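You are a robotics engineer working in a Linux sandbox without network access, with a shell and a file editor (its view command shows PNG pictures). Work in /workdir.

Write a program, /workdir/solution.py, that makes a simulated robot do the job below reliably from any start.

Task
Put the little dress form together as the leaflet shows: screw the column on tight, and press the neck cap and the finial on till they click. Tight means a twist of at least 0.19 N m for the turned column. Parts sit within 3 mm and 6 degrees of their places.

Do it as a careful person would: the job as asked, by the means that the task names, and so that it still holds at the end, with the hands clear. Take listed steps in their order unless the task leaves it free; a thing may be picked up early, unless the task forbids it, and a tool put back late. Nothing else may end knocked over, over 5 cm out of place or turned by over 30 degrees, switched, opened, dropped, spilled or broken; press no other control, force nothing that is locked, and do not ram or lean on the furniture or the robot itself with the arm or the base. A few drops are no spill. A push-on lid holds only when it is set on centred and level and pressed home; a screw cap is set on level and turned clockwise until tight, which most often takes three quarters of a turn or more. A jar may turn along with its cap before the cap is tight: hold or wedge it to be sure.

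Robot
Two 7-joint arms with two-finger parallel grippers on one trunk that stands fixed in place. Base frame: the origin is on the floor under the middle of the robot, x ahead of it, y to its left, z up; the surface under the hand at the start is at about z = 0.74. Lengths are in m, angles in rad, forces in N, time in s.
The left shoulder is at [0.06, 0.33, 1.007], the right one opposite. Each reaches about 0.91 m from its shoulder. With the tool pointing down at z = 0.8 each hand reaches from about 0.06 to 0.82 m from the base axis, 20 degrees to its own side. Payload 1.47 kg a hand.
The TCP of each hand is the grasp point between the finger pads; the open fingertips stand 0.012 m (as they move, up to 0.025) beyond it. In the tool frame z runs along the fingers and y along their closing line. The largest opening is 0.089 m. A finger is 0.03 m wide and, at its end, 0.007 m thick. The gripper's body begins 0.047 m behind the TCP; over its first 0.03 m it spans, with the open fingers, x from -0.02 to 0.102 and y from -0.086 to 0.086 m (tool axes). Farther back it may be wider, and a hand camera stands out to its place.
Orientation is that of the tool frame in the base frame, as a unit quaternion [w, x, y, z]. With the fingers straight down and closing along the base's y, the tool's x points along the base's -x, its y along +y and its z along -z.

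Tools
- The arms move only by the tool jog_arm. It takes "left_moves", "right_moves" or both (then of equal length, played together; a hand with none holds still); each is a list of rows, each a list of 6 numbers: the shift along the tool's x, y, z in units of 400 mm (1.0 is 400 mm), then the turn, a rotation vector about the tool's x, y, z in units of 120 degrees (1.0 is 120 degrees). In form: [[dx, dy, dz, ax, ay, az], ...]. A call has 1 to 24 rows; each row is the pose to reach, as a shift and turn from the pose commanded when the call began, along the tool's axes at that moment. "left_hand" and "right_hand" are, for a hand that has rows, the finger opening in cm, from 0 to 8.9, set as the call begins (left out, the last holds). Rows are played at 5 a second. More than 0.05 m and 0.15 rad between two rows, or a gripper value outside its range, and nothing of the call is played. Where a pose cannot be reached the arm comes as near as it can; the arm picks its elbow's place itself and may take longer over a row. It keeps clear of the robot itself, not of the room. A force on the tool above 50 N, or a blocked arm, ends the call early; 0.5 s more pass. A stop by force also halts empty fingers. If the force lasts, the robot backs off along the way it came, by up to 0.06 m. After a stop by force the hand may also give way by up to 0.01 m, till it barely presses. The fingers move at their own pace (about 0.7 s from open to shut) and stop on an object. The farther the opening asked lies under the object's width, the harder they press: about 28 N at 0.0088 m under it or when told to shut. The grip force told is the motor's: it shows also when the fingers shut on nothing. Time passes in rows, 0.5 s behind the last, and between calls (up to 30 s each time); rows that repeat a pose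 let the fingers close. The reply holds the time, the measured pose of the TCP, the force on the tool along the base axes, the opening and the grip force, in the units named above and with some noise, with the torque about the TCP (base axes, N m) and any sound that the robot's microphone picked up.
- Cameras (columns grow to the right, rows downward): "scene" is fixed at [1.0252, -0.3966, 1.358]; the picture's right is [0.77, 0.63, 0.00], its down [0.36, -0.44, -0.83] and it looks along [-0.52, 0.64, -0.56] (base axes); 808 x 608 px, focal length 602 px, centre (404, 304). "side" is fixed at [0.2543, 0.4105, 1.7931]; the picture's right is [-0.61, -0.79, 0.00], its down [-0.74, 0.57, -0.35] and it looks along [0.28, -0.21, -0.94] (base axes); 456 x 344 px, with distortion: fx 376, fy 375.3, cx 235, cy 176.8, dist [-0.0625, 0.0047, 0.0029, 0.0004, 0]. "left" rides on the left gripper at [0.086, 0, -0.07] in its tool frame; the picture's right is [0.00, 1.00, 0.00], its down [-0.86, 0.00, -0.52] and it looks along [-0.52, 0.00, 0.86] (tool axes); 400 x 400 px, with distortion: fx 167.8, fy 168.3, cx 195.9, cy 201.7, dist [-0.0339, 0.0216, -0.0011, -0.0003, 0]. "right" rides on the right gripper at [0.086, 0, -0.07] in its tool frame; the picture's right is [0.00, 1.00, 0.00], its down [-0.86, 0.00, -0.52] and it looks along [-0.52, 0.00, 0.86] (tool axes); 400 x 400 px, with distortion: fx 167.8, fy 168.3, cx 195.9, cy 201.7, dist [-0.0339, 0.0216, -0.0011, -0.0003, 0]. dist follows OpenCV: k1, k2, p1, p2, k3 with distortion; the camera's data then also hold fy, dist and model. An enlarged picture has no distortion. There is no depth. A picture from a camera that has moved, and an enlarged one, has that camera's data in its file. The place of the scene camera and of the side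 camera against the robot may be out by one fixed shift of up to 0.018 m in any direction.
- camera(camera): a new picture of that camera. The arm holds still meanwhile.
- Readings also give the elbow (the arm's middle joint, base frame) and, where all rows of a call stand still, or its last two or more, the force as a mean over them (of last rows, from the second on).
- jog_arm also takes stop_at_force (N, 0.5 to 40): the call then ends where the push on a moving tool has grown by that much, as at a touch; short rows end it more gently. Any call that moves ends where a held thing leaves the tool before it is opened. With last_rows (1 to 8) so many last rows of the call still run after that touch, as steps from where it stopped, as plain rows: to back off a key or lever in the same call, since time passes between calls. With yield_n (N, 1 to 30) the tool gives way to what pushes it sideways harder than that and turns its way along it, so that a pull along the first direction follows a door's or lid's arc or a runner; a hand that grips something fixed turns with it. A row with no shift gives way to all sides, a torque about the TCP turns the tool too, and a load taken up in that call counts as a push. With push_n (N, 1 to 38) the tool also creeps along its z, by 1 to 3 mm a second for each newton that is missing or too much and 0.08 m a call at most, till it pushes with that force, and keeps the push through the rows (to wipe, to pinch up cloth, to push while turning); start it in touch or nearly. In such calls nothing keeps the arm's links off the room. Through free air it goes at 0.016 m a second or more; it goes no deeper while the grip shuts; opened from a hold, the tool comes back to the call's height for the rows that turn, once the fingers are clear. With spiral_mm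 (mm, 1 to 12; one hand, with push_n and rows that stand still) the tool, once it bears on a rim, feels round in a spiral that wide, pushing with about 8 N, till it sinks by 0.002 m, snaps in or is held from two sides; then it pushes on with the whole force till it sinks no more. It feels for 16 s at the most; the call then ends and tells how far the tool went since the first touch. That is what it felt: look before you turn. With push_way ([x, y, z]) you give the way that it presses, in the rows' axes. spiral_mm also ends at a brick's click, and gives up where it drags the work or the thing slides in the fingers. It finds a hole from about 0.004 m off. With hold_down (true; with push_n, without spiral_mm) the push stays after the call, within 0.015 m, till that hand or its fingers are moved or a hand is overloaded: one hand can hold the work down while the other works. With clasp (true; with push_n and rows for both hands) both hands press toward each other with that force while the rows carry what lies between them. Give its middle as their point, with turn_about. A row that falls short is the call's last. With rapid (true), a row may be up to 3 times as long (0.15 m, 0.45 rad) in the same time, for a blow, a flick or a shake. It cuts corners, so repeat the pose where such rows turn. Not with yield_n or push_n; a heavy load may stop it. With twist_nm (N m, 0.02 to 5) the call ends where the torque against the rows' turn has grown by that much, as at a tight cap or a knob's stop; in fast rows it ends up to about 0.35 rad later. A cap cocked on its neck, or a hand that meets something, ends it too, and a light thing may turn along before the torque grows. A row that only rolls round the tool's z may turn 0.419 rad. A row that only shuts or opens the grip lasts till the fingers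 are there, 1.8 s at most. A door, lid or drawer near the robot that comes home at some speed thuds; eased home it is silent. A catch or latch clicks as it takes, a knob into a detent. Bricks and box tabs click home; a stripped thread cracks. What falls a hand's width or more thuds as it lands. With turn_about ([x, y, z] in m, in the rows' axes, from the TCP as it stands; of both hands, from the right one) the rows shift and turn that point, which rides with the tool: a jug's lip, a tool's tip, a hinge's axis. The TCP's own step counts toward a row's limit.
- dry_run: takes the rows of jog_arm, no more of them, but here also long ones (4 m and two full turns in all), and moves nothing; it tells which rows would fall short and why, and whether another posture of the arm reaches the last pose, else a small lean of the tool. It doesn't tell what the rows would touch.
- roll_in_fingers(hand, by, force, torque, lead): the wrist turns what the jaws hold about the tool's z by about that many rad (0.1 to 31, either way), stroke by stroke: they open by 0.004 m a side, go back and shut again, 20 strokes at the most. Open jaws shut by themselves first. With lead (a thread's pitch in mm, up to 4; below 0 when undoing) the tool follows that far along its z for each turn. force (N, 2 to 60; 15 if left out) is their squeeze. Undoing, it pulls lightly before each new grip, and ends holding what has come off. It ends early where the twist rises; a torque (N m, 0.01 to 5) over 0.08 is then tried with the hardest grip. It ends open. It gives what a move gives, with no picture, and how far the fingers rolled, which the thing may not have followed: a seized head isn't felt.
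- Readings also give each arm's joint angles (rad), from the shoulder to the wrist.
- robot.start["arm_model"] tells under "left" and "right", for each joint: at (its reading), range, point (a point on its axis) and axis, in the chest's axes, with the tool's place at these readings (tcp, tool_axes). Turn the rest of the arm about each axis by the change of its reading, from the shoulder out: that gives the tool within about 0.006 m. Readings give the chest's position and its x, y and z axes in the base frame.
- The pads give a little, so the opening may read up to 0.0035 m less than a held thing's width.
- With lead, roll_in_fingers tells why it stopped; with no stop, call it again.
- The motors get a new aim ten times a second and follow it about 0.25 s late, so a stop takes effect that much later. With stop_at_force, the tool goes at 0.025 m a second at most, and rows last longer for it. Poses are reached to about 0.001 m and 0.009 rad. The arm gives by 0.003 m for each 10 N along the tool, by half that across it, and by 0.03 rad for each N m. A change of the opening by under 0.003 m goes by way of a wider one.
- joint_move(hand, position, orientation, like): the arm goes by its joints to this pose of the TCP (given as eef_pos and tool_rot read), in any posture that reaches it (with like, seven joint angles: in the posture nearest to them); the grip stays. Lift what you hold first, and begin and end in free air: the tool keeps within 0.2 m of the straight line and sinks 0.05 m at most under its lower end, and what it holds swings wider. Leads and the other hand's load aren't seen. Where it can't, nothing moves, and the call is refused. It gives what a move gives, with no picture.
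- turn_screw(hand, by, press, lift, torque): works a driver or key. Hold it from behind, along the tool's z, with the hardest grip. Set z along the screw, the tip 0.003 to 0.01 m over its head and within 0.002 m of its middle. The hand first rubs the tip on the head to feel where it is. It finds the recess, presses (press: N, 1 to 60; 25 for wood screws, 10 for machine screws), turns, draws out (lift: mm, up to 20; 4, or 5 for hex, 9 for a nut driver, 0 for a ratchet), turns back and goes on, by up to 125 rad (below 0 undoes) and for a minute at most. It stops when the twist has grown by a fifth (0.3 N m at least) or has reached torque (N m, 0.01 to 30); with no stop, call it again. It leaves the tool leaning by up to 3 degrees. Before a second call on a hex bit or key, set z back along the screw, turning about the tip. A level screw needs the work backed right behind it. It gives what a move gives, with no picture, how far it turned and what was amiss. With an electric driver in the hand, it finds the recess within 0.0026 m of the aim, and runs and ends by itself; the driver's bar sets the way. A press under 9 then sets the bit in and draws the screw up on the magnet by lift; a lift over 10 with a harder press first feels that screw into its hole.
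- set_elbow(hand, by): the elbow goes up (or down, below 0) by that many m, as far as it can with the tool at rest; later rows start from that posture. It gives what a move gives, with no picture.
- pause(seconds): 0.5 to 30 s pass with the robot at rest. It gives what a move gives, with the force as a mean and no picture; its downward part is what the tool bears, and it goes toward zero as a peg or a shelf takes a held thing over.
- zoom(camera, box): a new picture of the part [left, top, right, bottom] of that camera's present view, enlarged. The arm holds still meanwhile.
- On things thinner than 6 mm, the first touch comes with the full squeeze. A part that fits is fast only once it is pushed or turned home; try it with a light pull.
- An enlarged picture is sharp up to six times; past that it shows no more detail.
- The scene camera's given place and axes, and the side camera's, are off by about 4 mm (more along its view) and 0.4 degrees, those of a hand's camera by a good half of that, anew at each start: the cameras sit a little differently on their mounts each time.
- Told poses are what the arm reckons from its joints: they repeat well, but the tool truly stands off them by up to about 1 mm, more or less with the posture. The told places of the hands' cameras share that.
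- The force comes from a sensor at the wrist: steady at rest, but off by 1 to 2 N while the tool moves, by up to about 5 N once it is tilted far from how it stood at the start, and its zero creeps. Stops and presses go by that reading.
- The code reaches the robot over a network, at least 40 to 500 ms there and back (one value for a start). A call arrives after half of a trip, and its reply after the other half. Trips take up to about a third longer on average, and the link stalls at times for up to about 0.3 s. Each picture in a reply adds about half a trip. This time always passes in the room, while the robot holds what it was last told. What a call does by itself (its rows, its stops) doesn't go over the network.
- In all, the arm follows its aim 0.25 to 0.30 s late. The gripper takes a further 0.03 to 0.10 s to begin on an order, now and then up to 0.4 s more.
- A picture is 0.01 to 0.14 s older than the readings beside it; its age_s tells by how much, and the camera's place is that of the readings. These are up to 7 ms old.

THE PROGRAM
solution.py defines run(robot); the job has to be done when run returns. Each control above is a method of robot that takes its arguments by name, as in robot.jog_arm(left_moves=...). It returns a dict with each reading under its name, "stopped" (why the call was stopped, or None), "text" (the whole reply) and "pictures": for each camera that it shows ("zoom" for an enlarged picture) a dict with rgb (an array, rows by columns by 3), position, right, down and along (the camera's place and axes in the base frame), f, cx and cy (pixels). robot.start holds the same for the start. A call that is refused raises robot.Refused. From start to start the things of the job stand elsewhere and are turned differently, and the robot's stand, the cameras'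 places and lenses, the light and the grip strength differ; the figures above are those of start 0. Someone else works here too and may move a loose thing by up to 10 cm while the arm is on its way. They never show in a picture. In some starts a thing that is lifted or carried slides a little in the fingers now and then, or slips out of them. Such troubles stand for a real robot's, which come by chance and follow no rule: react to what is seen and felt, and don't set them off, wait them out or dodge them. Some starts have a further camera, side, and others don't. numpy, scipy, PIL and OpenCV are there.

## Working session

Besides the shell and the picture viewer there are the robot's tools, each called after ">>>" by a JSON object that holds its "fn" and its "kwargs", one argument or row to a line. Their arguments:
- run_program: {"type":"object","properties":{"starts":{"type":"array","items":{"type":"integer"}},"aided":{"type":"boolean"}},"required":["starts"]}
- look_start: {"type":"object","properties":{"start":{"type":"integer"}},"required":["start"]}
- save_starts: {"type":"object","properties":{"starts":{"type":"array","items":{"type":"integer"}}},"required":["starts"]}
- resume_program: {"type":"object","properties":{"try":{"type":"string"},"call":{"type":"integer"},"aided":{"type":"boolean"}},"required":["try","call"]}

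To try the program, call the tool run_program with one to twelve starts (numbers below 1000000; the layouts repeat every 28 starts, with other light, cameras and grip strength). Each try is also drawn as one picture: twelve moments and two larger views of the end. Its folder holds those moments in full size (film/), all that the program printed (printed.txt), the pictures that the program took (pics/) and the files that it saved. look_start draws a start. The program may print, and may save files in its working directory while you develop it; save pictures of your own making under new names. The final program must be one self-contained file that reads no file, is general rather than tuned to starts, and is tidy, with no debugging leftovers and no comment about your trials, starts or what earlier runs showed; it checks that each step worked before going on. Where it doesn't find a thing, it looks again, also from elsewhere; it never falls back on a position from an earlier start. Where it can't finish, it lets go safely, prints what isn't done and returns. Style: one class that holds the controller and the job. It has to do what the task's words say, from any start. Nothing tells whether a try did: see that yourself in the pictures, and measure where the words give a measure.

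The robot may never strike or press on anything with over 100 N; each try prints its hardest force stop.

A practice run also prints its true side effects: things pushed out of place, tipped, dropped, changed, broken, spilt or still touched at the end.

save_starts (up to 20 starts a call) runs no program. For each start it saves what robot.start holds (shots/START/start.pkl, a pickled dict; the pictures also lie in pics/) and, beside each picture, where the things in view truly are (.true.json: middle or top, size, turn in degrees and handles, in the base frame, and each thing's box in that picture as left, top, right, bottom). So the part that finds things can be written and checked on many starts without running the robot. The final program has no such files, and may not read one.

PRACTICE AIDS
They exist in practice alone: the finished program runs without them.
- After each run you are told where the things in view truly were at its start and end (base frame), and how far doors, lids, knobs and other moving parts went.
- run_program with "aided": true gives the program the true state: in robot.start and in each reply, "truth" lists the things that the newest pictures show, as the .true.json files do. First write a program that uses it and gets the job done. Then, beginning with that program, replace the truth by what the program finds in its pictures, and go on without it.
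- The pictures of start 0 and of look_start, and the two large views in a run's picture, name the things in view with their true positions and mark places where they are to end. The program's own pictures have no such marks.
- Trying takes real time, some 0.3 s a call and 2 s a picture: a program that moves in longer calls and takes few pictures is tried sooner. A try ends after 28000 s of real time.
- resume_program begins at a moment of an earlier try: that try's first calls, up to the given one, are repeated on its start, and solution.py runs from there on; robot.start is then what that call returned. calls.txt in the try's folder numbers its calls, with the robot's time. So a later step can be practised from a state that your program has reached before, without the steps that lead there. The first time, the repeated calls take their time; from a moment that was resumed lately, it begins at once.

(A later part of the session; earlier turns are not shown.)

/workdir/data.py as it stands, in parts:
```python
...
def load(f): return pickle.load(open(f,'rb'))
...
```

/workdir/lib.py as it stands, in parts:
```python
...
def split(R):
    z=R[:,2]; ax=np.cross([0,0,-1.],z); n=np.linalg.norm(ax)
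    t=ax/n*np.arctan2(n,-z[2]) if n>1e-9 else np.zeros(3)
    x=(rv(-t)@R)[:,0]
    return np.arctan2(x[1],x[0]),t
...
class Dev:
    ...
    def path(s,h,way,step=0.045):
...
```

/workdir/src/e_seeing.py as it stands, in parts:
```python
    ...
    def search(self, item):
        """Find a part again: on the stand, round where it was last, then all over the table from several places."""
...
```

>>> {"fn": "run_program", "kwargs": {
  "starts": [8,34,10,4,12,1],
  "aided": true
}}

```text
start 8: the program ran to its end; ended at 833 s after 481 calls; force stops 0; side effects: none; picture: runs/024_start8/film.png
truly, at the start (base frame, m): studded foot middle [0.562, -0.095, 0.761], turned 137.0 degrees; cross foot middle [0.544, 0.204, 0.756], turned 73.0 degrees; brass rosette middle [0.695, 0.299, 0.744], turned -171.0 degrees; steel pole middle [0.722, 0.231, 0.794], turned -90.0 degrees; brass sleeve middle [0.669, -0.011, 0.751], turned 42.0 degrees; linen torso middle [0.5, -0.221, 0.769], turned -97.0 degrees; turned column middle [0.723, 0.003, 0.766], turned -173.0 degrees; neck cap middle [0.757, -0.289, 0.75], turned 92.0 degrees; brass finial middle [0.567, -0.3, 0.755], turned 69.0 degrees; stand parts board middle [0.66, 0.165, 0.755], turned -90.0 degrees; torso board middle [0.67, -0.305, 0.75], turned -90.0 degrees
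truly, at the end (base frame, m): studded foot middle [0.563, -0.096, 0.761], turned 137.0 degrees; cross foot middle [0.563, -0.096, 0.751], turned -133.0 degrees; brass rosette middle [0.562, -0.096, 0.767], turned 120.0 degrees; steel pole middle [0.563, -0.097, 0.846], turned -121.0 degrees; brass sleeve middle [0.563, -0.097, 0.835], turned 25.0 degrees; linen torso middle [0.563, -0.097, 0.921], turned 136.0 degrees; turned column middle [0.563, -0.096, 0.798], turned 159.0 degrees; neck cap middle [0.562, -0.097, 0.996], turned 130.0 degrees; brass finial middle [0.562, -0.097, 1.014], turned 106.0 degrees
placed 9 setbacks ['the cross foot slipped out of the fingers', 'the brass rosette slipped out of the fingers', 'the right hand did not get there: out of reach']

start 34: the program ran to its end; ended at 970 s after 530 calls; force stops 0; side effects: none; picture: runs/024_start34/film.png
truly, at the start (base frame, m): studded foot middle [0.645, -0.113, 0.761], turned -88.0 degrees; cross foot middle [0.543, -0.075, 0.751], turned -172.0 degrees; brass rosette middle [0.662, 0.258, 0.744], turned 165.0 degrees; steel pole middle [0.66, 0.177, 0.794], turned -91.0 degrees; brass sleeve middle [0.59, -0.135, 0.751], turned 75.0 degrees; linen torso middle [0.517, -0.187, 0.815], turned 108.0 degrees; turned column middle [0.579, 0.21, 0.774], turned -125.0 degrees; neck cap middle [0.685, -0.448, 0.75], turned 0.0 degrees; brass finial middle [0.696, -0.166, 0.755], turned 136.0 degrees; torso board middle [0.595, -0.378, 0.75], turned -86.0 degrees; stand parts board middle [0.597, 0.112, 0.755], turned -91.0 degrees
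truly, at the end (base frame, m): studded foot middle [0.609, -0.052, 0.761], turned -139.0 degrees; cross foot middle [0.609, -0.052, 0.751], turned 134.0 degrees; brass rosette middle [0.609, -0.051, 0.767], turned 128.0 degrees; steel pole middle [0.61, -0.052, 0.846], turned -118.0 degrees; brass sleeve middle [0.61, -0.052, 0.835], turned 64.0 degrees; linen torso middle [0.611, -0.053, 0.921], turned 42.0 degrees; turned column middle [0.609, -0.052, 0.798], turned -171.0 degrees; neck cap middle [0.61, -0.052, 0.996], turned 42.0 degrees; brass finial middle [0.61, -0.052, 1.014], turned 151.0 degrees
placed 9 setbacks ['the cross foot slipped out of the fingers', 'the brass rosette slipped out of the fingers', 'the brass rosette is no longer where it was', 'the brass rosette is not where it was seen']

start 10: the program ran to its end; ended at 939 s after 507 calls; force stops 0; side effects: none; picture: runs/024_start10/film.png
truly, at the start (base frame, m): studded foot middle [0.519, -0.05, 0.761], turned -9.0 degrees; cross foot middle [0.723, -0.191, 0.751], turned -179.0 degrees; brass rosette middle [0.466, -0.151, 0.744], turned 88.0 degrees; steel pole middle [0.595, 0.223, 0.794], turned -62.0 degrees; brass sleeve middle [0.754, 0.116, 0.751], turned -4.0 degrees; linen torso middle [0.657, -0.277, 0.823], turned -142.0 degrees; turned column middle [0.452, 0.064, 0.753], turned -61.0 degrees; neck cap middle [0.482, -0.224, 0.75], turned 151.0 degrees; brass finial middle [0.519, -0.291, 0.755], turned 60.0 degrees; stand parts board middle [0.571, 0.136, 0.755], turned -62.0 degrees; torso board middle [0.621, -0.338, 0.75], turned -89.0 degrees
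truly, at the end (base frame, m): studded foot middle [0.56, -0.07, 0.761], turned -122.0 degrees; cross foot middle [0.56, -0.07, 0.751], turned 150.0 degrees; brass rosette middle [0.56, -0.07, 0.767], turned 106.0 degrees; steel pole middle [0.56, -0.07, 0.846], turned -89.0 degrees; brass sleeve middle [0.56, -0.07, 0.835], turned -33.0 degrees; linen torso middle [0.559, -0.069, 0.921], turned -124.0 degrees; turned column middle [0.56, -0.07, 0.798], turned 42.0 degrees; neck cap middle [0.56, -0.069, 0.996], turned 176.0 degrees; brass finial middle [0.56, -0.069, 1.014], turned 75.0 degrees
placed 9 setbacks ['the right hand did not get there: out of reach', 'the linen torso slipped out of the fingers', 'the brass finial slipped out of the fingers']

start 4: the program ran to its end; ended at 997 s after 533 calls; force stops 0; side effects: none; picture: runs/024_start4/film.png
truly, at the start (base frame, m): studded foot middle [0.636, 0.062, 0.761], turned 68.0 degrees; cross foot middle [0.698, 0.229, 0.758], turned 86.0 degrees; brass rosette middle [0.629, 0.374, 0.751], turned -51.0 degrees; steel pole middle [0.679, 0.341, 0.794], turned -84.0 degrees; brass sleeve middle [0.474, 0.241, 0.751], turned 88.0 degrees; linen torso middle [0.622, -0.374, 0.815], turned 116.0 degrees; turned column middle [0.634, 0.261, 0.774], turned -168.0 degrees; neck cap middle [0.723, -0.217, 0.75], turned -40.0 degrees; brass finial middle [0.641, -0.086, 0.755], turned -80.0 degrees; torso board middle [0.62, -0.205, 0.75], turned -90.0 degrees; stand parts board middle [0.624, 0.268, 0.755], turned -84.0 degrees
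truly, at the end (base frame, m): studded foot middle [0.431, 0.07, 0.759], turned -132.0 degrees; cross foot middle [0.432, 0.07, 0.75], turned -41.0 degrees; brass rosette middle [0.431, 0.07, 0.766], turned -133.0 degrees; steel pole middle [0.426, 0.07, 0.844], turned -111.0 degrees; brass sleeve middle [0.427, 0.07, 0.833], turned 74.0 degrees; linen torso middle [0.42, 0.071, 0.919], turned -133.0 degrees; turned column middle [0.429, 0.07, 0.796], turned 148.0 degrees; neck cap middle [0.414, 0.071, 0.994], turned -11.0 degrees; brass finial middle [0.413, 0.071, 1.012], turned -34.0 degrees
placed 9 setbacks ['the brass finial slipped out of the fingers']

start 12: the program ran to its end; ended at 3233 s after 2165 calls; force stops 0; side effects: df torso on the floor; picture: runs/024_start12/film.png
truly, at the start (base frame, m): studded foot middle [0.636, -0.002, 0.761], turned -95.0 degrees; cross foot middle [0.813, 0.016, 0.751], turned 27.0 degrees; brass rosette middle [0.696, 0.364, 0.744], turned -70.0 degrees; steel pole middle [0.711, 0.283, 0.794], turned -88.0 degrees; brass sleeve middle [0.51, -0.008, 0.751], turned -51.0 degrees; linen torso middle [0.634, -0.35, 0.823], turned 1.0 degrees; turned column middle [0.691, -0.132, 0.766], turned 95.0 degrees; neck cap middle [0.72, -0.33, 0.75], turned -138.0 degrees; brass finial middle [0.783, -0.174, 0.755], turned 80.0 degrees; torso board middle [0.649, -0.267, 0.75], turned -97.0 degrees; stand parts board middle [0.651, 0.216, 0.755], turned -88.0 degrees
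truly, at the end (base frame, m): studded foot middle [0.585, -0.052, 0.761], turned 15.0 degrees; cross foot middle [0.585, -0.052, 0.751], turned 105.0 degrees; brass rosette middle [0.584, -0.053, 0.767], turned -116.0 degrees; steel pole middle [0.585, -0.052, 0.846], turned -28.0 degrees; brass sleeve middle [0.585, -0.052, 0.835], turned -7.0 degrees; linen torso middle [0.219, -0.171, 0.075], turned 20.0 degrees; turned column middle [0.585, -0.052, 0.798], turned 96.0 degrees; neck cap middle [0.72, -0.33, 0.75], turned -138.0 degrees; brass finial middle [0.783, -0.174, 0.755], turned 80.0 degrees
placed 6 setbacks ['the steel pole slipped out of the fingers', 'the linen torso slipped out of the fingers', 'the linen torso is nowhere to be seen', 'the linen torso is nowhere to be seen', 'the linen torso is nowhere to be seen', 'the linen torso is nowhere to be seen', 'the linen torso is nowhere to be seen', 'the linen torso is nowhere to be seen', 'the linen torso is nowhere to be seen', 'the linen torso is nowhere to be seen', 'the linen torso is nowhere to be seen', 'the linen torso is nowhere to be seen', 'the linen torso is nowhere to be seen', 'the linen torso is nowhere to be seen', 'the linen torso is nowhere to be seen', 'the linen torso is nowhere to be seen', 'the linen torso is nowhere to be seen', 'the linen torso is nowhere to be seen', 'the linen torso is nowhere to be seen', 'the linen torso is nowhere to be seen', 'the linen torso is nowhere to be seen', 'the linen torso is nowhere to be seen', 'the linen torso is nowhere to be seen', 'the linen torso is nowhere to be seen', 'the linen torso is nowhere to be seen']

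start 1: the program ran to its end; ended at 785 s after 464 calls; force stops 0; side effects: none; picture: runs/024_start1/film.png
truly, at the start (base frame, m): studded foot middle [0.452, -0.054, 0.761], turned 25.0 degrees; cross foot middle [0.642, -0.062, 0.751], turned 177.0 degrees; brass rosette middle [0.565, 0.023, 0.744], turned -131.0 degrees; steel pole middle [0.654, 0.347, 0.794], turned -96.0 degrees; brass sleeve middle [0.568, 0.12, 0.751], turned -89.0 degrees; linen torso middle [0.684, 0.011, 0.815], turned -76.0 degrees; turned column middle [0.411, 0.043, 0.766], turned 62.0 degrees; neck cap middle [0.567, -0.346, 0.75], turned -97.0 degrees; brass finial middle [0.503, 0.03, 0.755], turned 28.0 degrees; torso board middle [0.559, -0.213, 0.75], turned -91.0 degrees; stand parts board middle [0.586, 0.288, 0.755], turned -96.0 degrees
truly, at the end (base frame, m): studded foot middle [0.481, -0.084, 0.761], turned -107.0 degrees; cross foot middle [0.481, -0.084, 0.751], turned 165.0 degrees; brass rosette middle [0.481, -0.085, 0.767], turned -134.0 degrees; steel pole middle [0.48, -0.085, 0.846], turned -147.0 degrees; brass sleeve middle [0.48, -0.084, 0.835], turned -109.0 degrees; linen torso middle [0.48, -0.085, 0.921], turned -108.0 degrees; turned column middle [0.481, -0.084, 0.798], turned 30.0 degrees; neck cap middle [0.48, -0.085, 0.996], turned -58.0 degrees; brass finial middle [0.48, -0.085, 1.014], turned 32.0 degrees
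placed 9 setbacks ['the cross foot slipped out of the fingers', 'the brass rosette slipped out of the fingers']
```

```bash
cd /workdir; for k in 8 34 10 4 12 1; do echo == $k; grep -E "drops|DROP|SETBACK|END|site|table|found|  !" runs/024_start$k/log.txt | cut -c1-230 | head -24; done
```

```text
== 8
0 t0 drops {2: 3, 7: 1} /workdir/runs/024_start8
39 t50 table [ 0.464 -0.744  1.196  0.6  ] cam ['[86.8 0.3 -71.0]', '[83.4 4.4 -68.7]']
39 t50 site [ 0.563 -0.094] 137 []
55 t96 SETBACK the cross foot slipped out of the fingers ['play', 'jog', 'send', 'mind_load']
61 t107   found e[0.8 -1.5 -4.5] t0.0/3 y-1.3
120 t201 DROP brass rosette at [0.635 0.199 0.831]
122 t203 SETBACK the brass rosette slipped out of the fingers ['play', 'jog', 'send', 'mind_load']
128 t213   found e[1.0 -1.1 0.4] t0.0/0
246 t465   ! jog_arm left {'twist_nm': 0.08} stopped in row 21 (left hand): the torque grew by the amount asked; the commanded pose is now the measured one F [ 0.2 -0.6 -0.2]
403 t717 DROP neck cap at [ 0.756 -0.288  0.748]
405 t719 SETBACK the right hand did not get there: out of reach ['carry', 'lift', 'move', 'play']
446 t782   ! jog_arm right {'stop_at_force': 18} heard: snap F [-0.9 -0.4 13.7]
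476 t825   ! jog_arm right {'stop_at_force': 4} heard: snap F [-0.3  0.3  1.2]
481 t833 END placed 9 cpu69 pics 70 wall0.21 j3 1.41
== 34
0 t0 drops {2: 4, 0: 7} /workdir/runs/024_start34
39 t57 table [ 0.412 -0.792  1.196  0.552] cam ['[85.3 -1.0 -69.1]', '[85.0 -0.9 -72.2]']
39 t57 site [ 0.504 -0.052] 45 ['cross foot']
58 t112   ! jog_arm left {} stopped in row 14 (left hand): the held thing left the tool; the commanded pose is now the measured one F [-0.2  0.2 -0.3]
58 t112 SETBACK the cross foot slipped out of the fingers ['play', 'jog', 'send', 'mind_load']
86 t147   found e[0.6 -1.2 0.1] t5.2/2 y-1.5
86 t147 site [ 0.608 -0.052] 45 []
172 t305 DROP brass rosette at [0.566 0.045 0.875]
173 t306   ! jog_arm left {'left_hand': 3.7} heard: thud F [ 0.4 -0.1  0.3]
174 t308 SETBACK the brass rosette slipped out of the fingers ['play', 'jog', 'send', 'mind_load']
180 t317   found e[-0.2 1.3 0.2] t0.0/0
186 t328 SETBACK the brass rosette is no longer where it was ['advance', 'carry', 'approach', 'confirm']
192 t338 SETBACK the brass rosette is not where it was seen ['assemble', 'advance', 'carry', 'approach']
198 t348   found e[-0.9 1.0 0.2] t0.0/0
345 t652   ! jog_arm left {'twist_nm': 0.08} stopped in row 13 (left hand): the torque grew by the amount asked; the commanded pose is now the measured one F [ 0.2 -0.1  0.7]
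494 t912   ! jog_arm right {'stop_at_force': 18} heard: snap F [-0.3 -0.2 12.1]
525 t961   ! jog_arm right {'stop_at_force': 4} heard: snap F [0.5 0.3 1. ]
530 t970 END placed 9 cpu82 pics 75 wall0.18 j3 0.74
== 10
0 t0 drops {6: 7, 8: 2} /workdir/runs/024_start10
39 t57 table [ 0.408 -0.784  1.196  0.552] cam ['[85.3 2.0 -68.1]', '[84.8 1.0 -72.5]']
39 t57 site [ 0.56  -0.068] 60 []
156 t278   ! jog_arm right {} right hand out of reach, approached as far as the arm can: row 2 (row 2: joint 6 at its end (1 is at the shoulder); short by 0.009 m and 0.035 rad) F [-0.7  0.8 -0.4]
164 t289   ! jog_arm right {} right hand out of reach, approached as far as the arm can: row 2 (row 2: joint 6 at its end (1 is at the shoulder); short by 0.009 m and 0.052 rad) F [-0.4  0.6  0. ]
172 t300   ! jog_arm right {} right hand out of reach, approached as far as the arm can: row 2 (row 2: joint 6 at its end (1 is at the shoulder); short by 0.009 m and 0.052 rad) F [ 0.1  0.6 -0.1]
172 t300 SETBACK the right hand did not get there: out of reach ['line_up', 'travel', 'sweep', 'play']
176 t310   ! jog_arm right {} right hand out of reach, approached as far as the arm can: row 5 (row 5: joint 5, 6 at its end (1 is at the shoulder); short by 0.011 m and 0.122 rad) F [-0.3 -0.4  0.6]
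197 t350   found e[-0.7 1.6 -0.7] t90.0/90
292 t587   ! jog_arm left {'twist_nm': 0.08} stopped in row 19 (left hand): the torque grew by the amount asked; the commanded pose is now the measured one F [0.  0.4 0.5]
413 t786 DROP linen torso at [ 0.559 -0.071  0.896]
415 t789 SETBACK the linen torso slipped out of the fingers ['play', 'jog', 'send', 'mind_load']
421 t798   found e[-1.7 0.2 0.2] t0.5/0 y2.3
447 t844   ! jog_arm right {'stop_at_force': 18} heard: snap F [-0.8 -0.3 12.7]
468 t877 DROP brass finial at [ 0.518 -0.291  0.877]
469 t878   ! jog_arm right {'right_hand': 2.25} heard: thud F [0.  0.1 0.5]
470 t880 SETBACK the brass finial slipped out of the fingers ['play', 'jog', 'send', 'mind_load']
476 t889   found e[0.5 0.7 0.4] t7.7/0
502 t930   ! jog_arm right {'stop_at_force': 4} heard: snap F [ 0.1 -0.3  0.7]
507 t939 END placed 9 cpu70 pics 72 wall0.18 j3 1.51
== 4
0 t0 drops {4: 7, 8: 3} /workdir/runs/024_start4
39 t59 table [ 0.412 -0.648  1.196  0.704] cam ['[84.5 1.6 -67.8]', '[84.7 -1.5 -70.8]']
39 t59 site [0.512 0.028] 45 []
220 t462   ! jog_arm right {'twist_nm': 0.08} stopped in row 17 (right hand): the torque grew by the amount asked; the commanded pose is now the measured one F [0.  0.7 0.4]
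263 t535 DROP steel pole at [0.51  0.027 0.826]
468 t881   ! jog_arm right {'stop_at_force': 18} heard: snap F [-0.6 -0.2 12.9]
488 t915 DROP brass finial at [ 0.535 -0.051  1.026]
489 t917   ! jog_arm right {'right_hand': 2.25} heard: thud F [0.  0.5 0.8]
490 t918 SETBACK the brass finial slipped out of the fingers ['play', 'jog', 'send', 'mind_load']
496 t928   found e[-1.3 1.4 -0.4] t90.0/85
524 t978   ! jog_arm right {'stop_at_force': 4} heard: snap F [0.3 0.7 1.4]
533 t996 END placed 9 cpu63 pics 72 wall0.23 j3 0.55
== 12
0 t0 drops {4: 3, 6: 4} /workdir/runs/024_start12
46 t66 table [ 0.46  -0.7    1.196  0.648] cam ['[85.1 -1.7 -72.9]', '[85.8 2.3 -69.0]']
46 t66 site [ 0.584 -0.052] 15 []
245 t532   ! jog_arm left {'twist_nm': 0.08} stopped in row 18 (left hand): the torque grew by the amount asked; the commanded pose is now the measured one F [-0.1  0.5  0.3]
290 t606 DROP steel pole at [0.644 0.185 0.815]
292 t609 SETBACK the steel pole slipped out of the fingers ['play', 'jog', 'send', 'mind_load']
298 t618   found e[-5.0 2.4 0.1] t90.0/90
384 t774 DROP linen torso at [ 0.503 -0.079  0.856]
385 t776   ! jog_arm right {'right_hand': 2.83} heard: thud, thud F [-0.6  0.5  0.5]
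386 t777 SETBACK the linen torso slipped out of the fingers ['play', 'jog', 'send', 'mind_load']
466 t878   found NONE
466 t878 SETBACK the linen torso is nowhere to be seen ['assemble', 'advance', 'search']
543 t987   found NONE
543 t987 SETBACK the linen torso is nowhere to be seen ['assemble', 'advance', 'search']
620 t1087   found NONE
620 t1087 SETBACK the linen torso is nowhere to be seen ['assemble', 'advance', 'search']
697 t1190   found NONE
697 t1190 SETBACK the linen torso is nowhere to be seen ['assemble', 'advance', 'search']
774 t1297   found NONE
774 t1297 SETBACK the linen torso is nowhere to be seen ['assemble', 'advance', 'search']
851 t1404   found NONE
851 t1404 SETBACK the linen torso is nowhere to be seen ['assemble', 'advance', 'search']
928 t1512   found NONE
928 t1512 SETBACK the linen torso is nowhere to be seen ['assemble', 'advance', 'search']
== 1
0 t0 drops {2: 2, 1: 2} /workdir/runs/024_start1
48 t61 table [ 0.364 -0.648  1.176  0.704] cam ['[83.7 -1.5 -68.3]', '[85.4 -0.3 -67.1]']
48 t61 site [ 0.48  -0.084] 75 []
92 t159 DROP cross foot at [ 0.642 -0.061  0.785]
94 t162 SETBACK the cross foot slipped out of the fingers ['play', 'jog', 'send', 'mind_load']
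100 t171   found e[-0.2 -1.5 1.4] t6.1/0 y-1.5
151 t245 DROP brass rosette at [0.565 0.023 0.79 ]
153 t248 SETBACK the brass rosette slipped out of the fingers ['play', 'jog', 'send', 'mind_load']
159 t257   found e[1.7 -0.6 3.6] t11.9/0
280 t496   ! jog_arm right {'twist_nm': 0.08} stopped in row 4 (right hand): the torque grew by the amount asked; the commanded pose is now the measured one F [ 0.1  0.  -0.6]
419 t713   ! jog_arm right {'stop_at_force': 18} heard: snap F [-1.  -0.6 13.8]
458 t775   ! jog_arm left {'stop_at_force': 4} heard: snap F [ 0.  -0.5  0. ]
464 t785 END placed 9 cpu81 pics 70 wall0.24 j3 0.65
```

View /workdir/runs/024_start4/film.png

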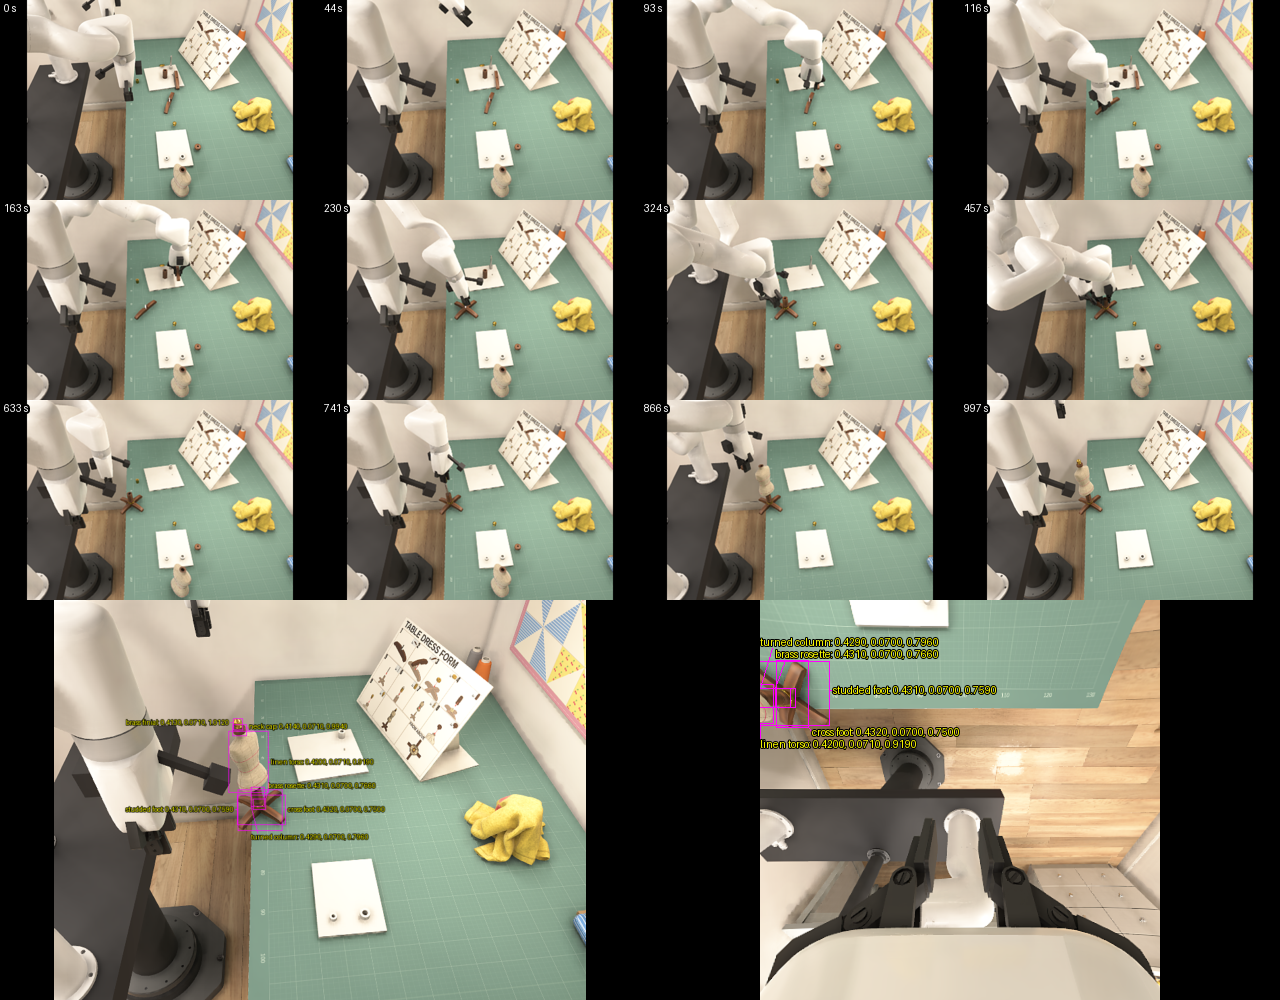

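```bash
cd /workdir; awk '$1>=236 && $1<=345' runs/024_start4/log.txt | grep -v "joints\|roll " | cut -c1-170; sed -n 258,272p runs/024_start4/calls.txt | cut -c1-200
```

```text
236 t488 plan stepol left seat c0.5 tilt0 roll5 tip [0.0 0.0 41.0] cpu2
241 t499   recognise stepol e[-1.3 0.1 -1.9] t0.1/0 ['1.00/0', '1.00/0', '1.00/0', '1.00/0']
241 t499 plan stepol left seat c0.5 tilt0 roll3 tip [0.0 0.0 41.0] cpu1
244 t504   confirm True e[-1.4 0.4 -1.2] t0.1/0 sc0.82
254 t520   hold w10.1 f28 d [-0.2 0.0 -0.5] r0.1 e[-1.4 1.2 -0.8] t0.6/1 sc0.73
257 t526   foot True d [-0.7 0.4 -0.1] e[-0.9 0.7 -0.8] t0.2/0 y0.2 sc0.91
257 t526   guide turcol True d [0.1 -0.1 -0.2] e[-0.7 0.7 -0.8] t0.0/0 sc0.66
262 t533   hold w10.1 f27 d [-0.0 -0.0 0.0] r0.0 e[-0.6 1.5 -0.5] t0.3/0 sc0.84
262 t533   guide turcol True d [0.4 0.3 -1.0] e[-0.3 0.9 -1.8] t0.0/0 sc0.48
263 t535 DROP steel pole at [0.51  0.027 0.826]
268 t542   feel 4 True above27.9 off [0.8 -0.6] F [-0.4  0.4  0.3]
273 t550   feel 4 True above28.1 off [1.8 -1.2] F [ 0.4  0.  -0.1]
278 t557   feel 4 True above28.3 off [-1.2 0.8] F [-0.1  0.   0.1]
283 t565   feel 4 True above28.2 off [-1.2 -2.1] F [0.3 0.5 0.8]
287 t570   feel 4 True above28.0 off [1.0 1.2] F [ 0.  -0.5  0.3]
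290 t575   feel 4 True above28.2 off [2.0 -2.9] F [ 0.1  0.6 -0.3]
295 t582   feel 4 True above28.1 off [-1.8 2.9] F [-0.3  0.5 -0.2]
300 t590   feel 4 True above28.0 off [-3.7 -0.8] F [-0.5 -0.2  0.9]
305 t597   feel 4 True above28.1 off [3.9 0.1] F [-0.9  0.2  0.8]
311 t606   foot False d [0.0 0.0 0.0] e[71.1 -43.3 1.2] t0.2/3 y-3.8 sc0.01
318 t617   foot False d [0.0 0.0 0.0] e[15.4 -18.3 1.2] t0.2/3 y11.2 sc0.02
326 t631   foot True d [3.7 0.8 -0.3] e[0.4 0.7 0.8] t0.2/3 y0.0 sc0.69
326 t631   guide turcol True d [-4.1 -1.0 -0.2] e[-1.1 -0.1 -0.3] t0.0/3 sc0.67
330 t637   hold w9.6 f28 d [0.0 0.1 9.8] r3.4 e[-0.7 1.4 18.8] t3.6/3 sc0.65
330 t637   guide turcol True d [-0.0 0.0 0.5] e[-0.2 1.0 0.1] t0.1/2 sc0.45
332 t640   hold w9.6 f28 d [0.4 -0.0 7.5] r0.5 e[0.5 1.6 11.4] t0.9/5 sc0.67
332 t640   guide turcol True d [0.2 0.1 -0.2] e[3.0 -2.0 -0.0] t0.1/3 sc0.22
334 t642   hold w9.6 f28 d [-0.9 -0.1 12.8] r4.5 e[-1.4 1.5 -1.5] t4.2/4 sc0.81
334 t642   guide turcol True d [-0.1 -0.1 -0.1] e[2.9 -1.0 -0.2] t0.1/3 sc0.29
339 t652   feel 4 True above23.1 off [0.8 -0.2] F [-0.3  0.   0.6]
344 t660   feel 4 True above22.8 off [2.7 -1.0] F [-0.3  0.2  0.7]
258 527.8 s joint_move
259 529.3 s jog_arm
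260 531.2 s jog_arm
261 532.9 s jog_arm
262 533.2 s zoom
263 534.7 s jog_arm
264 536.5 s jog_arm
265 537.9 s jog_arm
266 539.4 s jog_arm
267 540.9 s jog_arm
268 542.4 s jog_arm
269 543.9 s jog_arm
270 545.4 s jog_arm
271 546.9 s jog_arm
272 548.4 s jog_arm
```

```bash
cd /workdir; awk '$1>=372 && $1<=392' runs/024_start12/log.txt | cut -c1-200; echo; awk '$1>=140 && $1<=200' runs/024_start10/log.txt | cut -c1-220; echo;  awk '$1>=400 && $1<=420' runs/024_start8/log.txt | cut -c1-220
```

```text
380 t766   hold w23.3 f28 d [-0.1 -0.3 -0.3] r0.4 e[0.4 -0.8 0.9] t0.2/0 y-0.1 sc0.46
383 t772   foot True d [2.5 -0.1 0.1] e[1.7 0.2 -0.3] t0.4/0 y-0.5 sc0.92
383 t772   guide stepol True d [-1.7 -0.2 -0.0] e[0.4 -0.2 0.1] t0.1/1 sc0.84
384 t774 DROP linen torso at [ 0.503 -0.079  0.856]
385 t776   ! jog_arm right {'right_hand': 2.83} heard: thud, thud F [-0.6  0.5  0.5]
386 t777 Setback: the linen torso slipped out of the fingers.
386 t777 SETBACK the linen torso slipped out of the fingers ['play', 'jog', 'send', 'mind_load']
389 t783 search linen torso

140 t252   confirm True e[-0.8 -0.8 0.1] t90.0/90 sc0.59
149 t265   hold w26.0 f21 d [0.7 0.1 0.0] r0.0 e[-0.5 -0.1 0.3] t90.1/90 sc0.57
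152 t272   foot True d [0.5 -0.0 0.2] e[-0.2 -0.6 -1.3] t0.2/0 y0.5 sc0.89
153 t274   joints right [ 0.64  0.84 -0.53  1.28 -2.71 -1.13  1.91] [ 0.5   0.8  -0.25  1.26 -2.94 -1.1   2.06] like [ 0.36  0.79 -0.  ] elbow [ 0.28 -0.2   1.17] [ 0.28 -0.22  1.17] miss [-0.2 0.6 0.3] dt2.0
155 t276   joints right [ 0.5   0.77 -0.27  1.25 -2.94 -1.14  2.05] [ 0.47  0.77 -0.2   1.25 -2.99 -1.13  2.09] like [ 0.36  0.76 -0.  ] elbow [ 0.28 -0.23  1.18] [ 0.28 -0.23  1.18] miss [0.0 0.0 0.1] dt1.3
156 t278   ! jog_arm right {} right hand out of reach, approached as far as the arm can: row 2 (row 2: joint 6 at its end (1 is at the shoulder); short by 0.009 m and 0.035 rad) F [-0.7  0.8 -0.4]
157 t279   joints right [ 0.56  1.28 -0.46  0.4  -2.88 -1.63  2.22] [ 0.57  1.26 -0.46  0.44 -2.88 -1.61  2.21] like [0.49 1.26 0.  ] elbow [ 0.32 -0.19  1.05] [ 0.32 -0.19  1.05] miss [-0.3 0.2 0.2] dt1.3
160 t283   foot True d [-0.4 -0.0 0.2] e[-0.6 -0.6 -1.1] t0.2/0 y0.6 sc0.88
161 t285   joints right [ 0.64  0.85 -0.53  1.27 -2.7  -1.13  1.9 ] [ 0.48  0.81 -0.22  1.25 -2.96 -1.1   2.07] like [ 0.36  0.8  -0.  ] elbow [ 0.28 -0.2   1.17] [ 0.29 -0.23  1.17] miss [0.1 0.0 0.0] dt2.0
163 t287   joints right [ 0.52  0.79 -0.3   1.23 -2.91 -1.16  2.04] [ 0.48  0.78 -0.22  1.23 -2.97 -1.15  2.08] like [ 0.36  0.77 -0.  ] elbow [ 0.28 -0.22  1.18] [ 0.28 -0.23  1.18] miss [-0.1 0.2 -0.1] dt1.2
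164 t289   ! jog_arm right {} right hand out of reach, approached as far as the arm can: row 2 (row 2: joint 6 at its end (1 is at the shoulder); short by 0.009 m and 0.052 rad) F [-0.4  0.6  0. ]
165 t290   joints right [ 0.57  1.28 -0.55  0.41 -2.8  -1.63  2.2 ] [ 0.57  1.28 -0.55  0.41 -2.8  -1.63  2.2 ] like [0.49 1.26 0.  ] elbow [ 0.32 -0.19  1.05] [ 0.32 -0.19  1.05] miss [-0.1 -0.2 0.6] dt1.3
168 t294   foot True d [0.3 0.0 0.2] e[-0.3 -0.5 -0.9] t0.2/0 y0.6 sc0.87
169 t296   joints right [ 0.64  0.84 -0.52  1.28 -2.72 -1.12  1.91] [ 0.48  0.8  -0.22  1.26 -2.97 -1.09  2.08] like [0.36 0.79 0.  ] elbow [ 0.27 -0.2   1.17] [ 0.28 -0.23  1.17] miss [-0.1 0.4 0.7] dt2.0
171 t299   joints right [ 0.51  0.78 -0.28  1.24 -2.93 -1.15  2.05] [ 0.48  0.78 -0.22  1.24 -2.98 -1.14  2.08] like [0.36 0.77 0.  ] elbow [ 0.28 -0.22  1.18] [ 0.28 -0.23  1.18] miss [0.0 0.2 0.2] dt1.2
172 t300   ! jog_arm right {} right hand out of reach, approached as far as the arm can: row 2 (row 2: joint 6 at its end (1 is at the shoulder); short by 0.009 m and 0.052 rad) F [ 0.1  0.6 -0.1]
172 t300 Setback: the right hand did not get there: out of reach.
172 t300 SETBACK the right hand did not get there: out of reach ['line_up', 'travel', 'sweep', 'play']
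173 t302   joints right [ 0.54  1.25 -0.3   0.44 -3.02 -1.61  2.26] [ 0.55  1.24 -0.3   0.46 -3.02 -1.59  2.25] like [0.49 1.24 0.  ] elbow [ 0.32 -0.19  1.05] [ 0.32 -0.19  1.06] miss [0.0 0.3 -0.5] dt1.4
175 t308   joints right [ 0.14  1.06 -0.4   0.85 -2.78 -1.55 -0.68] [ 0.06  1.04 -0.17  0.84 -2.96 -1.53 -0.58] like [-0.    1.04  0.  ] elbow [ 0.34 -0.31  1.11] [ 0.34 -0.32  1.11] miss [-0.1 0.3 0.0] dt1.4
176 t310   ! jog_arm right {} right hand out of reach, approached as far as the arm can: row 5 (row 5: joint 5, 6 at its end (1 is at the shoulder); short by 0.011 m and 0.122 rad) F [-0.3 -0.4  0.6]
178 t317   joints right [ 0.2   1.1  -0.92  1.   -2.52 -1.48  0.91] [-0.01  0.97 -0.35  0.96 -3.   -1.4   1.17] like [-0.15  0.96  0.  ] elbow [ 0.34 -0.32  1.11] [ 0.33 -0.35  1.13] miss [-0.3 -0.3 -0.1] dt1.7
180 t323   joints right [ 0.32  1.12 -1.2   1.21 -2.42 -1.28  3.04] [ 0.3   1.1  -1.16  1.2  -2.46 -1.27  3.06] like [-0.19  0.83 -0.  ] elbow [ 0.33 -0.29  1.12] [ 0.33 -0.29  1.12] miss [-0.1 -0.1 -0.2] dt1.1
183 t327   hold w26.0 f20 d [-1.5 -0.0 1.0] r3.2 e[-0.3 -0.3 0.4] t36.4/36 sc0.72
192 t343 search turned column
193 t345   joints right [ 0.45  1.11 -1.29  1.32 -2.37 -1.25  3.02] [ 0.44  1.07 -1.23  1.31 -2.44 -1.22  3.06] like [-0.12  0.76 -0.  ] elbow [ 0.32 -0.26  1.12] [ 0.32 -0.26  1.13] miss [-0.1 -0.1 -0.1] dt1.2
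195 t347   joints right [ 0.41  1.04 -1.35  1.17 -2.42 -1.41  3.03] [ 0.4   1.02 -1.31  1.17 -2.46 -1.39  3.06] like [-0.13  0.71  0.  ] elbow [ 0.32 -0.27  1.15] [ 0.32 -0.28  1.15] miss [-0.1 0.0 -0.1] dt1.1
197 t350   found e[-0.7 1.6 -0.7] t90.0/90
197 t350 plan turcol right seat c4.2 tilt60 roll-32 tip [-3.1 0.0 26.3] cpu0
198 t353   joints right [ 0.77  0.52 -1.51  1.97 -2.58 -1.19  2.55] [ 0.1   0.16 -0.52  1.92 -3.05 -1.08  3.04] like [-0.37  0.14  0.  ] elbow [ 0.2  -0.26  1.26] [ 0.15 -0.35  1.29] miss [0.3 0.1 0.2] dt3.3
200 t356   joints right [ 0.56  0.86 -1.45  1.65 -2.28 -1.42  3.06] [ 0.56  0.86 -1.45  1.65 -2.28 -1.42  3.06] like [-0.27  0.4   0.  ] elbow [ 0.28 -0.25  1.19] [ 0.28 -0.25  1.19] miss [0.1 0.1 0.2] dt1.1

403 t717 DROP neck cap at [ 0.756 -0.288  0.748]
405 t719 Setback: the right hand did not get there: out of reach.
405 t719 SETBACK the right hand did not get there: out of reach ['carry', 'lift', 'move', 'play']
410 t726   hold w27.7 f28 d [-1.2 0.1 7.1] r0.4 e[-0.1 1.0 0.6] t0.5/2 sc0.70
419 t741 plan neccap right seat c1.1 tilt0 roll-2 tip [0.0 0.0 6.6] cpu0
```

```bash
cd /workdir; awk '$1>=124 && $1<=152' runs/024_start10/log.txt | cut -c1-220; python - <<'E'
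import pickle,numpy as np
s=pickle.load(open('runs/024_start10/start.pkl','rb')); a=s['arm_model']['right']; print(np.round(a['range'],2))
E
grep -h "joints" runs/024_start8/log.txt | awk '{print}' | python -c "
import sys,re
for l in sys.stdin:
    q=[float(x) for x in re.search(r'\[(.*?)\]',l).group(1).split()]
    if abs(q[4])>1.5 or q[5]<0.3 or abs(q[2])>0.9: print(l[:150])
"; echo; for f in runs/01[89]*/log.txt runs/02[0-4]*/log.txt; do grep -H "SETBACK.*slipped" $f | cut -c1-90; done
```

```text
124 t225   foot True d [0.5 0.2 0.1] e[-0.6 -0.1 -0.3] t0.2/0 y0.6 sc0.85
127 t229   hold w31.5 f20 d [-0.0 -0.1 0.2] r0.0 e[0.3 -0.7 -0.8] t0.0/0 sc0.75
127 t229   foot True d [-0.5 -1.1 -0.6] e[-1.1 -1.2 -1.0] t0.2/0 y0.4 sc0.59
131 t237   feel 4 True above0.3 off [-0.2 -0.4] F [ 0.3 -0.2 -0.2]
134 t240   guide stufoo True d [-0.5 -0.3 -0.5] e[-0.7 -0.6 -1.5] t0.2/0 y-0.0 sc0.57
134 t240   seated braros e[-0.4 -1.1 -0.7] t0.0/0 z [0.763, 0.772]
134 t240 plan turcol right seat c4.1 tilt60 roll-17 tip [-3.1 0.0 26.3] cpu1
137 t246   recognise turcol e[-0.8 -0.8 -0.1] t90.0/90 ['0.92/90', '0.91/90', '0.90/90']
137 t246 plan turcol right seat c4.2 tilt60 roll-17 tip [-3.8 0.0 27.6] cpu0
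140 t252   confirm True e[-0.8 -0.8 0.1] t90.0/90 sc0.59
149 t265   hold w26.0 f21 d [0.7 0.1 0.0] r0.0 e[-0.5 -0.1 0.3] t90.1/90 sc0.57
152 t272   foot True d [0.5 -0.0 0.2] e[-0.2 -0.6 -1.3] t0.2/0 y0.5 sc0.89
[[-3.05  3.05]
 [-2.02  2.06]
 [-3.05  3.05]
 [-0.05  3.16]
 [-3.05  3.05]
 [-1.66  3.11]
 [-3.05  3.05]]
351 t633   joints right [ 1.2  -0.25 -1.4   2.28  0.08  0.77  0.56] [-0.14 -0.03 -0.1   2.27  0.41  0.82  0.32] like [-0.24 -0.03 -0.  ] elbow [ 0.08 

runs/019_start34/log.txt:56 t106 SETBACK the cross foot slipped out of the fingers ['sweep
runs/019_start34/log.txt:80 t151 SETBACK the studded foot slipped out of the fingers ['swe
runs/021_start3/log.txt:84 t141 SETBACK the studded foot slipped out of the fingers ['move
runs/021_start34/log.txt:86 t157 SETBACK the studded foot slipped out of the fingers ['swe
runs/022_start10/log.txt:128 t249 SETBACK the brass rosette slipped out of the fingers ['s
runs/022_start34/log.txt:54 t103 SETBACK the cross foot slipped out of the fingers ['move'
runs/022_start8/log.txt:101 t169 SETBACK the brass rosette slipped out of the fingers ['fe
runs/024_start1/log.txt:94 t162 SETBACK the cross foot slipped out of the fingers ['play',
runs/024_start1/log.txt:153 t248 SETBACK the brass rosette slipped out of the fingers ['pl
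runs/024_start10/log.txt:415 t789 SETBACK the linen torso slipped out of the fingers ['pla
runs/024_start10/log.txt:470 t880 SETBACK the brass finial slipped out of the fingers ['pl
runs/024_start12/log.txt:292 t609 SETBACK the steel pole slipped out of the fingers ['play
runs/024_start12/log.txt:386 t777 SETBACK the linen torso slipped out of the fingers ['pla
runs/024_start34/log.txt:58 t112 SETBACK the cross foot slipped out of the fingers ['play'
runs/024_start34/log.txt:174 t308 SETBACK the brass rosette slipped out of the fingers ['p
runs/024_start4/log.txt:490 t918 SETBACK the brass finial slipped out of the fingers ['pla
runs/024_start8/log.txt:55 t96 SETBACK the cross foot slipped out of the fingers ['play', 
runs/024_start8/log.txt:122 t203 SETBACK the brass rosette slipped out of the fingers ['pl
```

```bash
cd /workdir; grep -H " hold w" runs/019*/log.txt runs/02[0-4]*/log.txt | python -c "
import sys,re
for l in sys.stdin:
    d=[float(x) for x in re.search(r' d \[(.*?)\]',l).group(1).split()]; r=float(re.search(r' r([\d.]+)',l).group(1))
    if max(map(abs,d))>2.5 or r>3: print(l[5:130].strip())
"
```

```text
022_start34/log.txt:143 t266   hold w20.1 f28 d [0.2 0.2 2.6] r5.2 e[-0.8 0.4 0.3] t44.8/45 y1.3 sc0.76
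022_start8/log.txt:99 t165   hold w31.6 f28 d [-0.1 -0.0 2.9] r0.0 e[-1.0 -0.5 -0.3] t0.1/0 sc0.76
024_start10/log.txt:183 t327   hold w26.0 f20 d [-1.5 -0.0 1.0] r3.2 e[-0.3 -0.3 0.4] t36.4/36 sc0.72
024_start34/log.txt:460 t850   hold w22.8 f28 d [-0.1 0.2 0.1] r4.3 e[-0.8 0.1 0.5] t0.5/0 y-0.3 sc0.50
024_start4/log.txt:330 t637   hold w9.6 f28 d [0.0 0.1 9.8] r3.4 e[-0.7 1.4 18.8] t3.6/3 sc0.65
024_start4/log.txt:332 t640   hold w9.6 f28 d [0.4 -0.0 7.5] r0.5 e[0.5 1.6 11.4] t0.9/5 sc0.67
024_start4/log.txt:334 t642   hold w9.6 f28 d [-0.9 -0.1 12.8] r4.5 e[-1.4 1.5 -1.5] t4.2/4 sc0.81
024_start4/log.txt:512 t957   hold w18.0 f28 d [-1.0 0.0 0.9] r5.4 e[-0.3 0.1 -1.1] t84.6/85 sc0.90
024_start8/log.txt:90 t154   hold w17.9 f28 d [0.5 -0.1 -0.3] r5.6 e[-0.7 -0.2 -0.3] t5.2/5 y-0.3 sc0.82
024_start8/log.txt:348 t624   hold w23.0 f27 d [-9.5 1.5 9.9] r11.1 e[0.2 0.2 0.2] t77.2/78 y1.2 sc0.53
024_start8/log.txt:353 t636   hold w22.6 f28 d [-17.8 0.8 9.3] r15.6 e[0.7 0.2 0.4] t15.5/16 y-0.9 sc0.47
024_start8/log.txt:410 t726   hold w27.7 f28 d [-1.2 0.1 7.1] r0.4 e[-0.1 1.0 0.6] t0.5/2 sc0.70
024_start8/log.txt:472 t818   hold w17.5 f28 d [-0.1 -0.0 4.6] r0.1 e[-0.7 -0.4 -0.6] t0.1/1 sc0.79
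```

```bash
cd /workdir; cat > tmp/j5.py <<'E'
import pickle,glob,sys,numpy as np
sys.path.insert(0,'/workdir')
for d in sorted(glob.glob('runs/02[124]_start*')):
    out=[]
    for f in sorted(glob.glob(d+'/s[0-9]*.pkl'))[:110]:
        r=pickle.load(open(f,'rb'))['readings']
        for h in('left','right'):
            q=np.array(r[h+'_joint angles'])
            if abs(q[4])>1.3 or q[5]<0.1: out.append('%s %s j3 %.1f j5 %.1f j6 %.1f'%(f.split('/')[-1][1:-4],h[0],q[2],q[4],q[5]))
    print(d,len(out)); print('   '+' | '.join(out[:7]))
E
python tmp/j5.py
```

```text
runs/021_start0 0
   
runs/021_start11 2
   179_find_stand l j3 -0.8 j5 2.3 j6 1.1 | 182_turn_tight l j3 -0.8 j5 2.3 j6 1.1
runs/021_start3 2
   222_find_stand l j3 0.0 j5 2.9 j6 0.8 | 225_turn_tight l j3 0.0 j5 2.9 j6 0.8
runs/021_start34 0
   
runs/022_start0 0
   
runs/022_start10 4
   167_approach r j3 -0.1 j5 -2.6 j6 0.7 | 176_check_hold r j3 -0.1 j5 -2.6 j6 0.7 | 215_find_stand r j3 0.0 j5 -1.4 j6 1.1 | 218_turn_tight r j3 0.0 j5 -1.4 j6 1.1
runs/022_start34 1
   158_check_hold l j3 1.9 j5 1.4 j6 1.1
runs/022_start8 0
   
runs/024_start1 2
   233_find_stand l j3 0.2 j5 -2.1 j6 0.9 | 236_turn_tight l j3 0.2 j5 -2.1 j6 0.9
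runs/024_start10 12
   140_approach r j3 -0.2 j5 -2.6 j6 0.7 | 149_check_hold r j3 -0.2 j5 -2.6 j6 0.6 | 152_find_stand r j3 -0.5 j5 -2.7 j6 -1.1 | 160_find_stand r j3 -0.5 j5 -2.7 j6 -1.1 | 168_find_stand r j3 -0.5 j5 -2.7 j6 -1.1 | 183_check_hold r j3 -1.2 j5 -2.4 j6 -1.2 | 197_look_toward r j3 -1.5 j5 -2.6 j6 -1.2
runs/024_start12 0
   
runs/024_start34 0
   
runs/024_start4 2
   176_find_stand l j3 -0.1 j5 2.8 j6 0.8 | 179_turn_tight l j3 -0.1 j5 2.8 j6 0.8
runs/024_start8 2
   339_approach r j3 0.0 j5 -1.6 j6 0.6 | 348_check_hold r j3 0.0 j5 -1.7 j6 0.6
```

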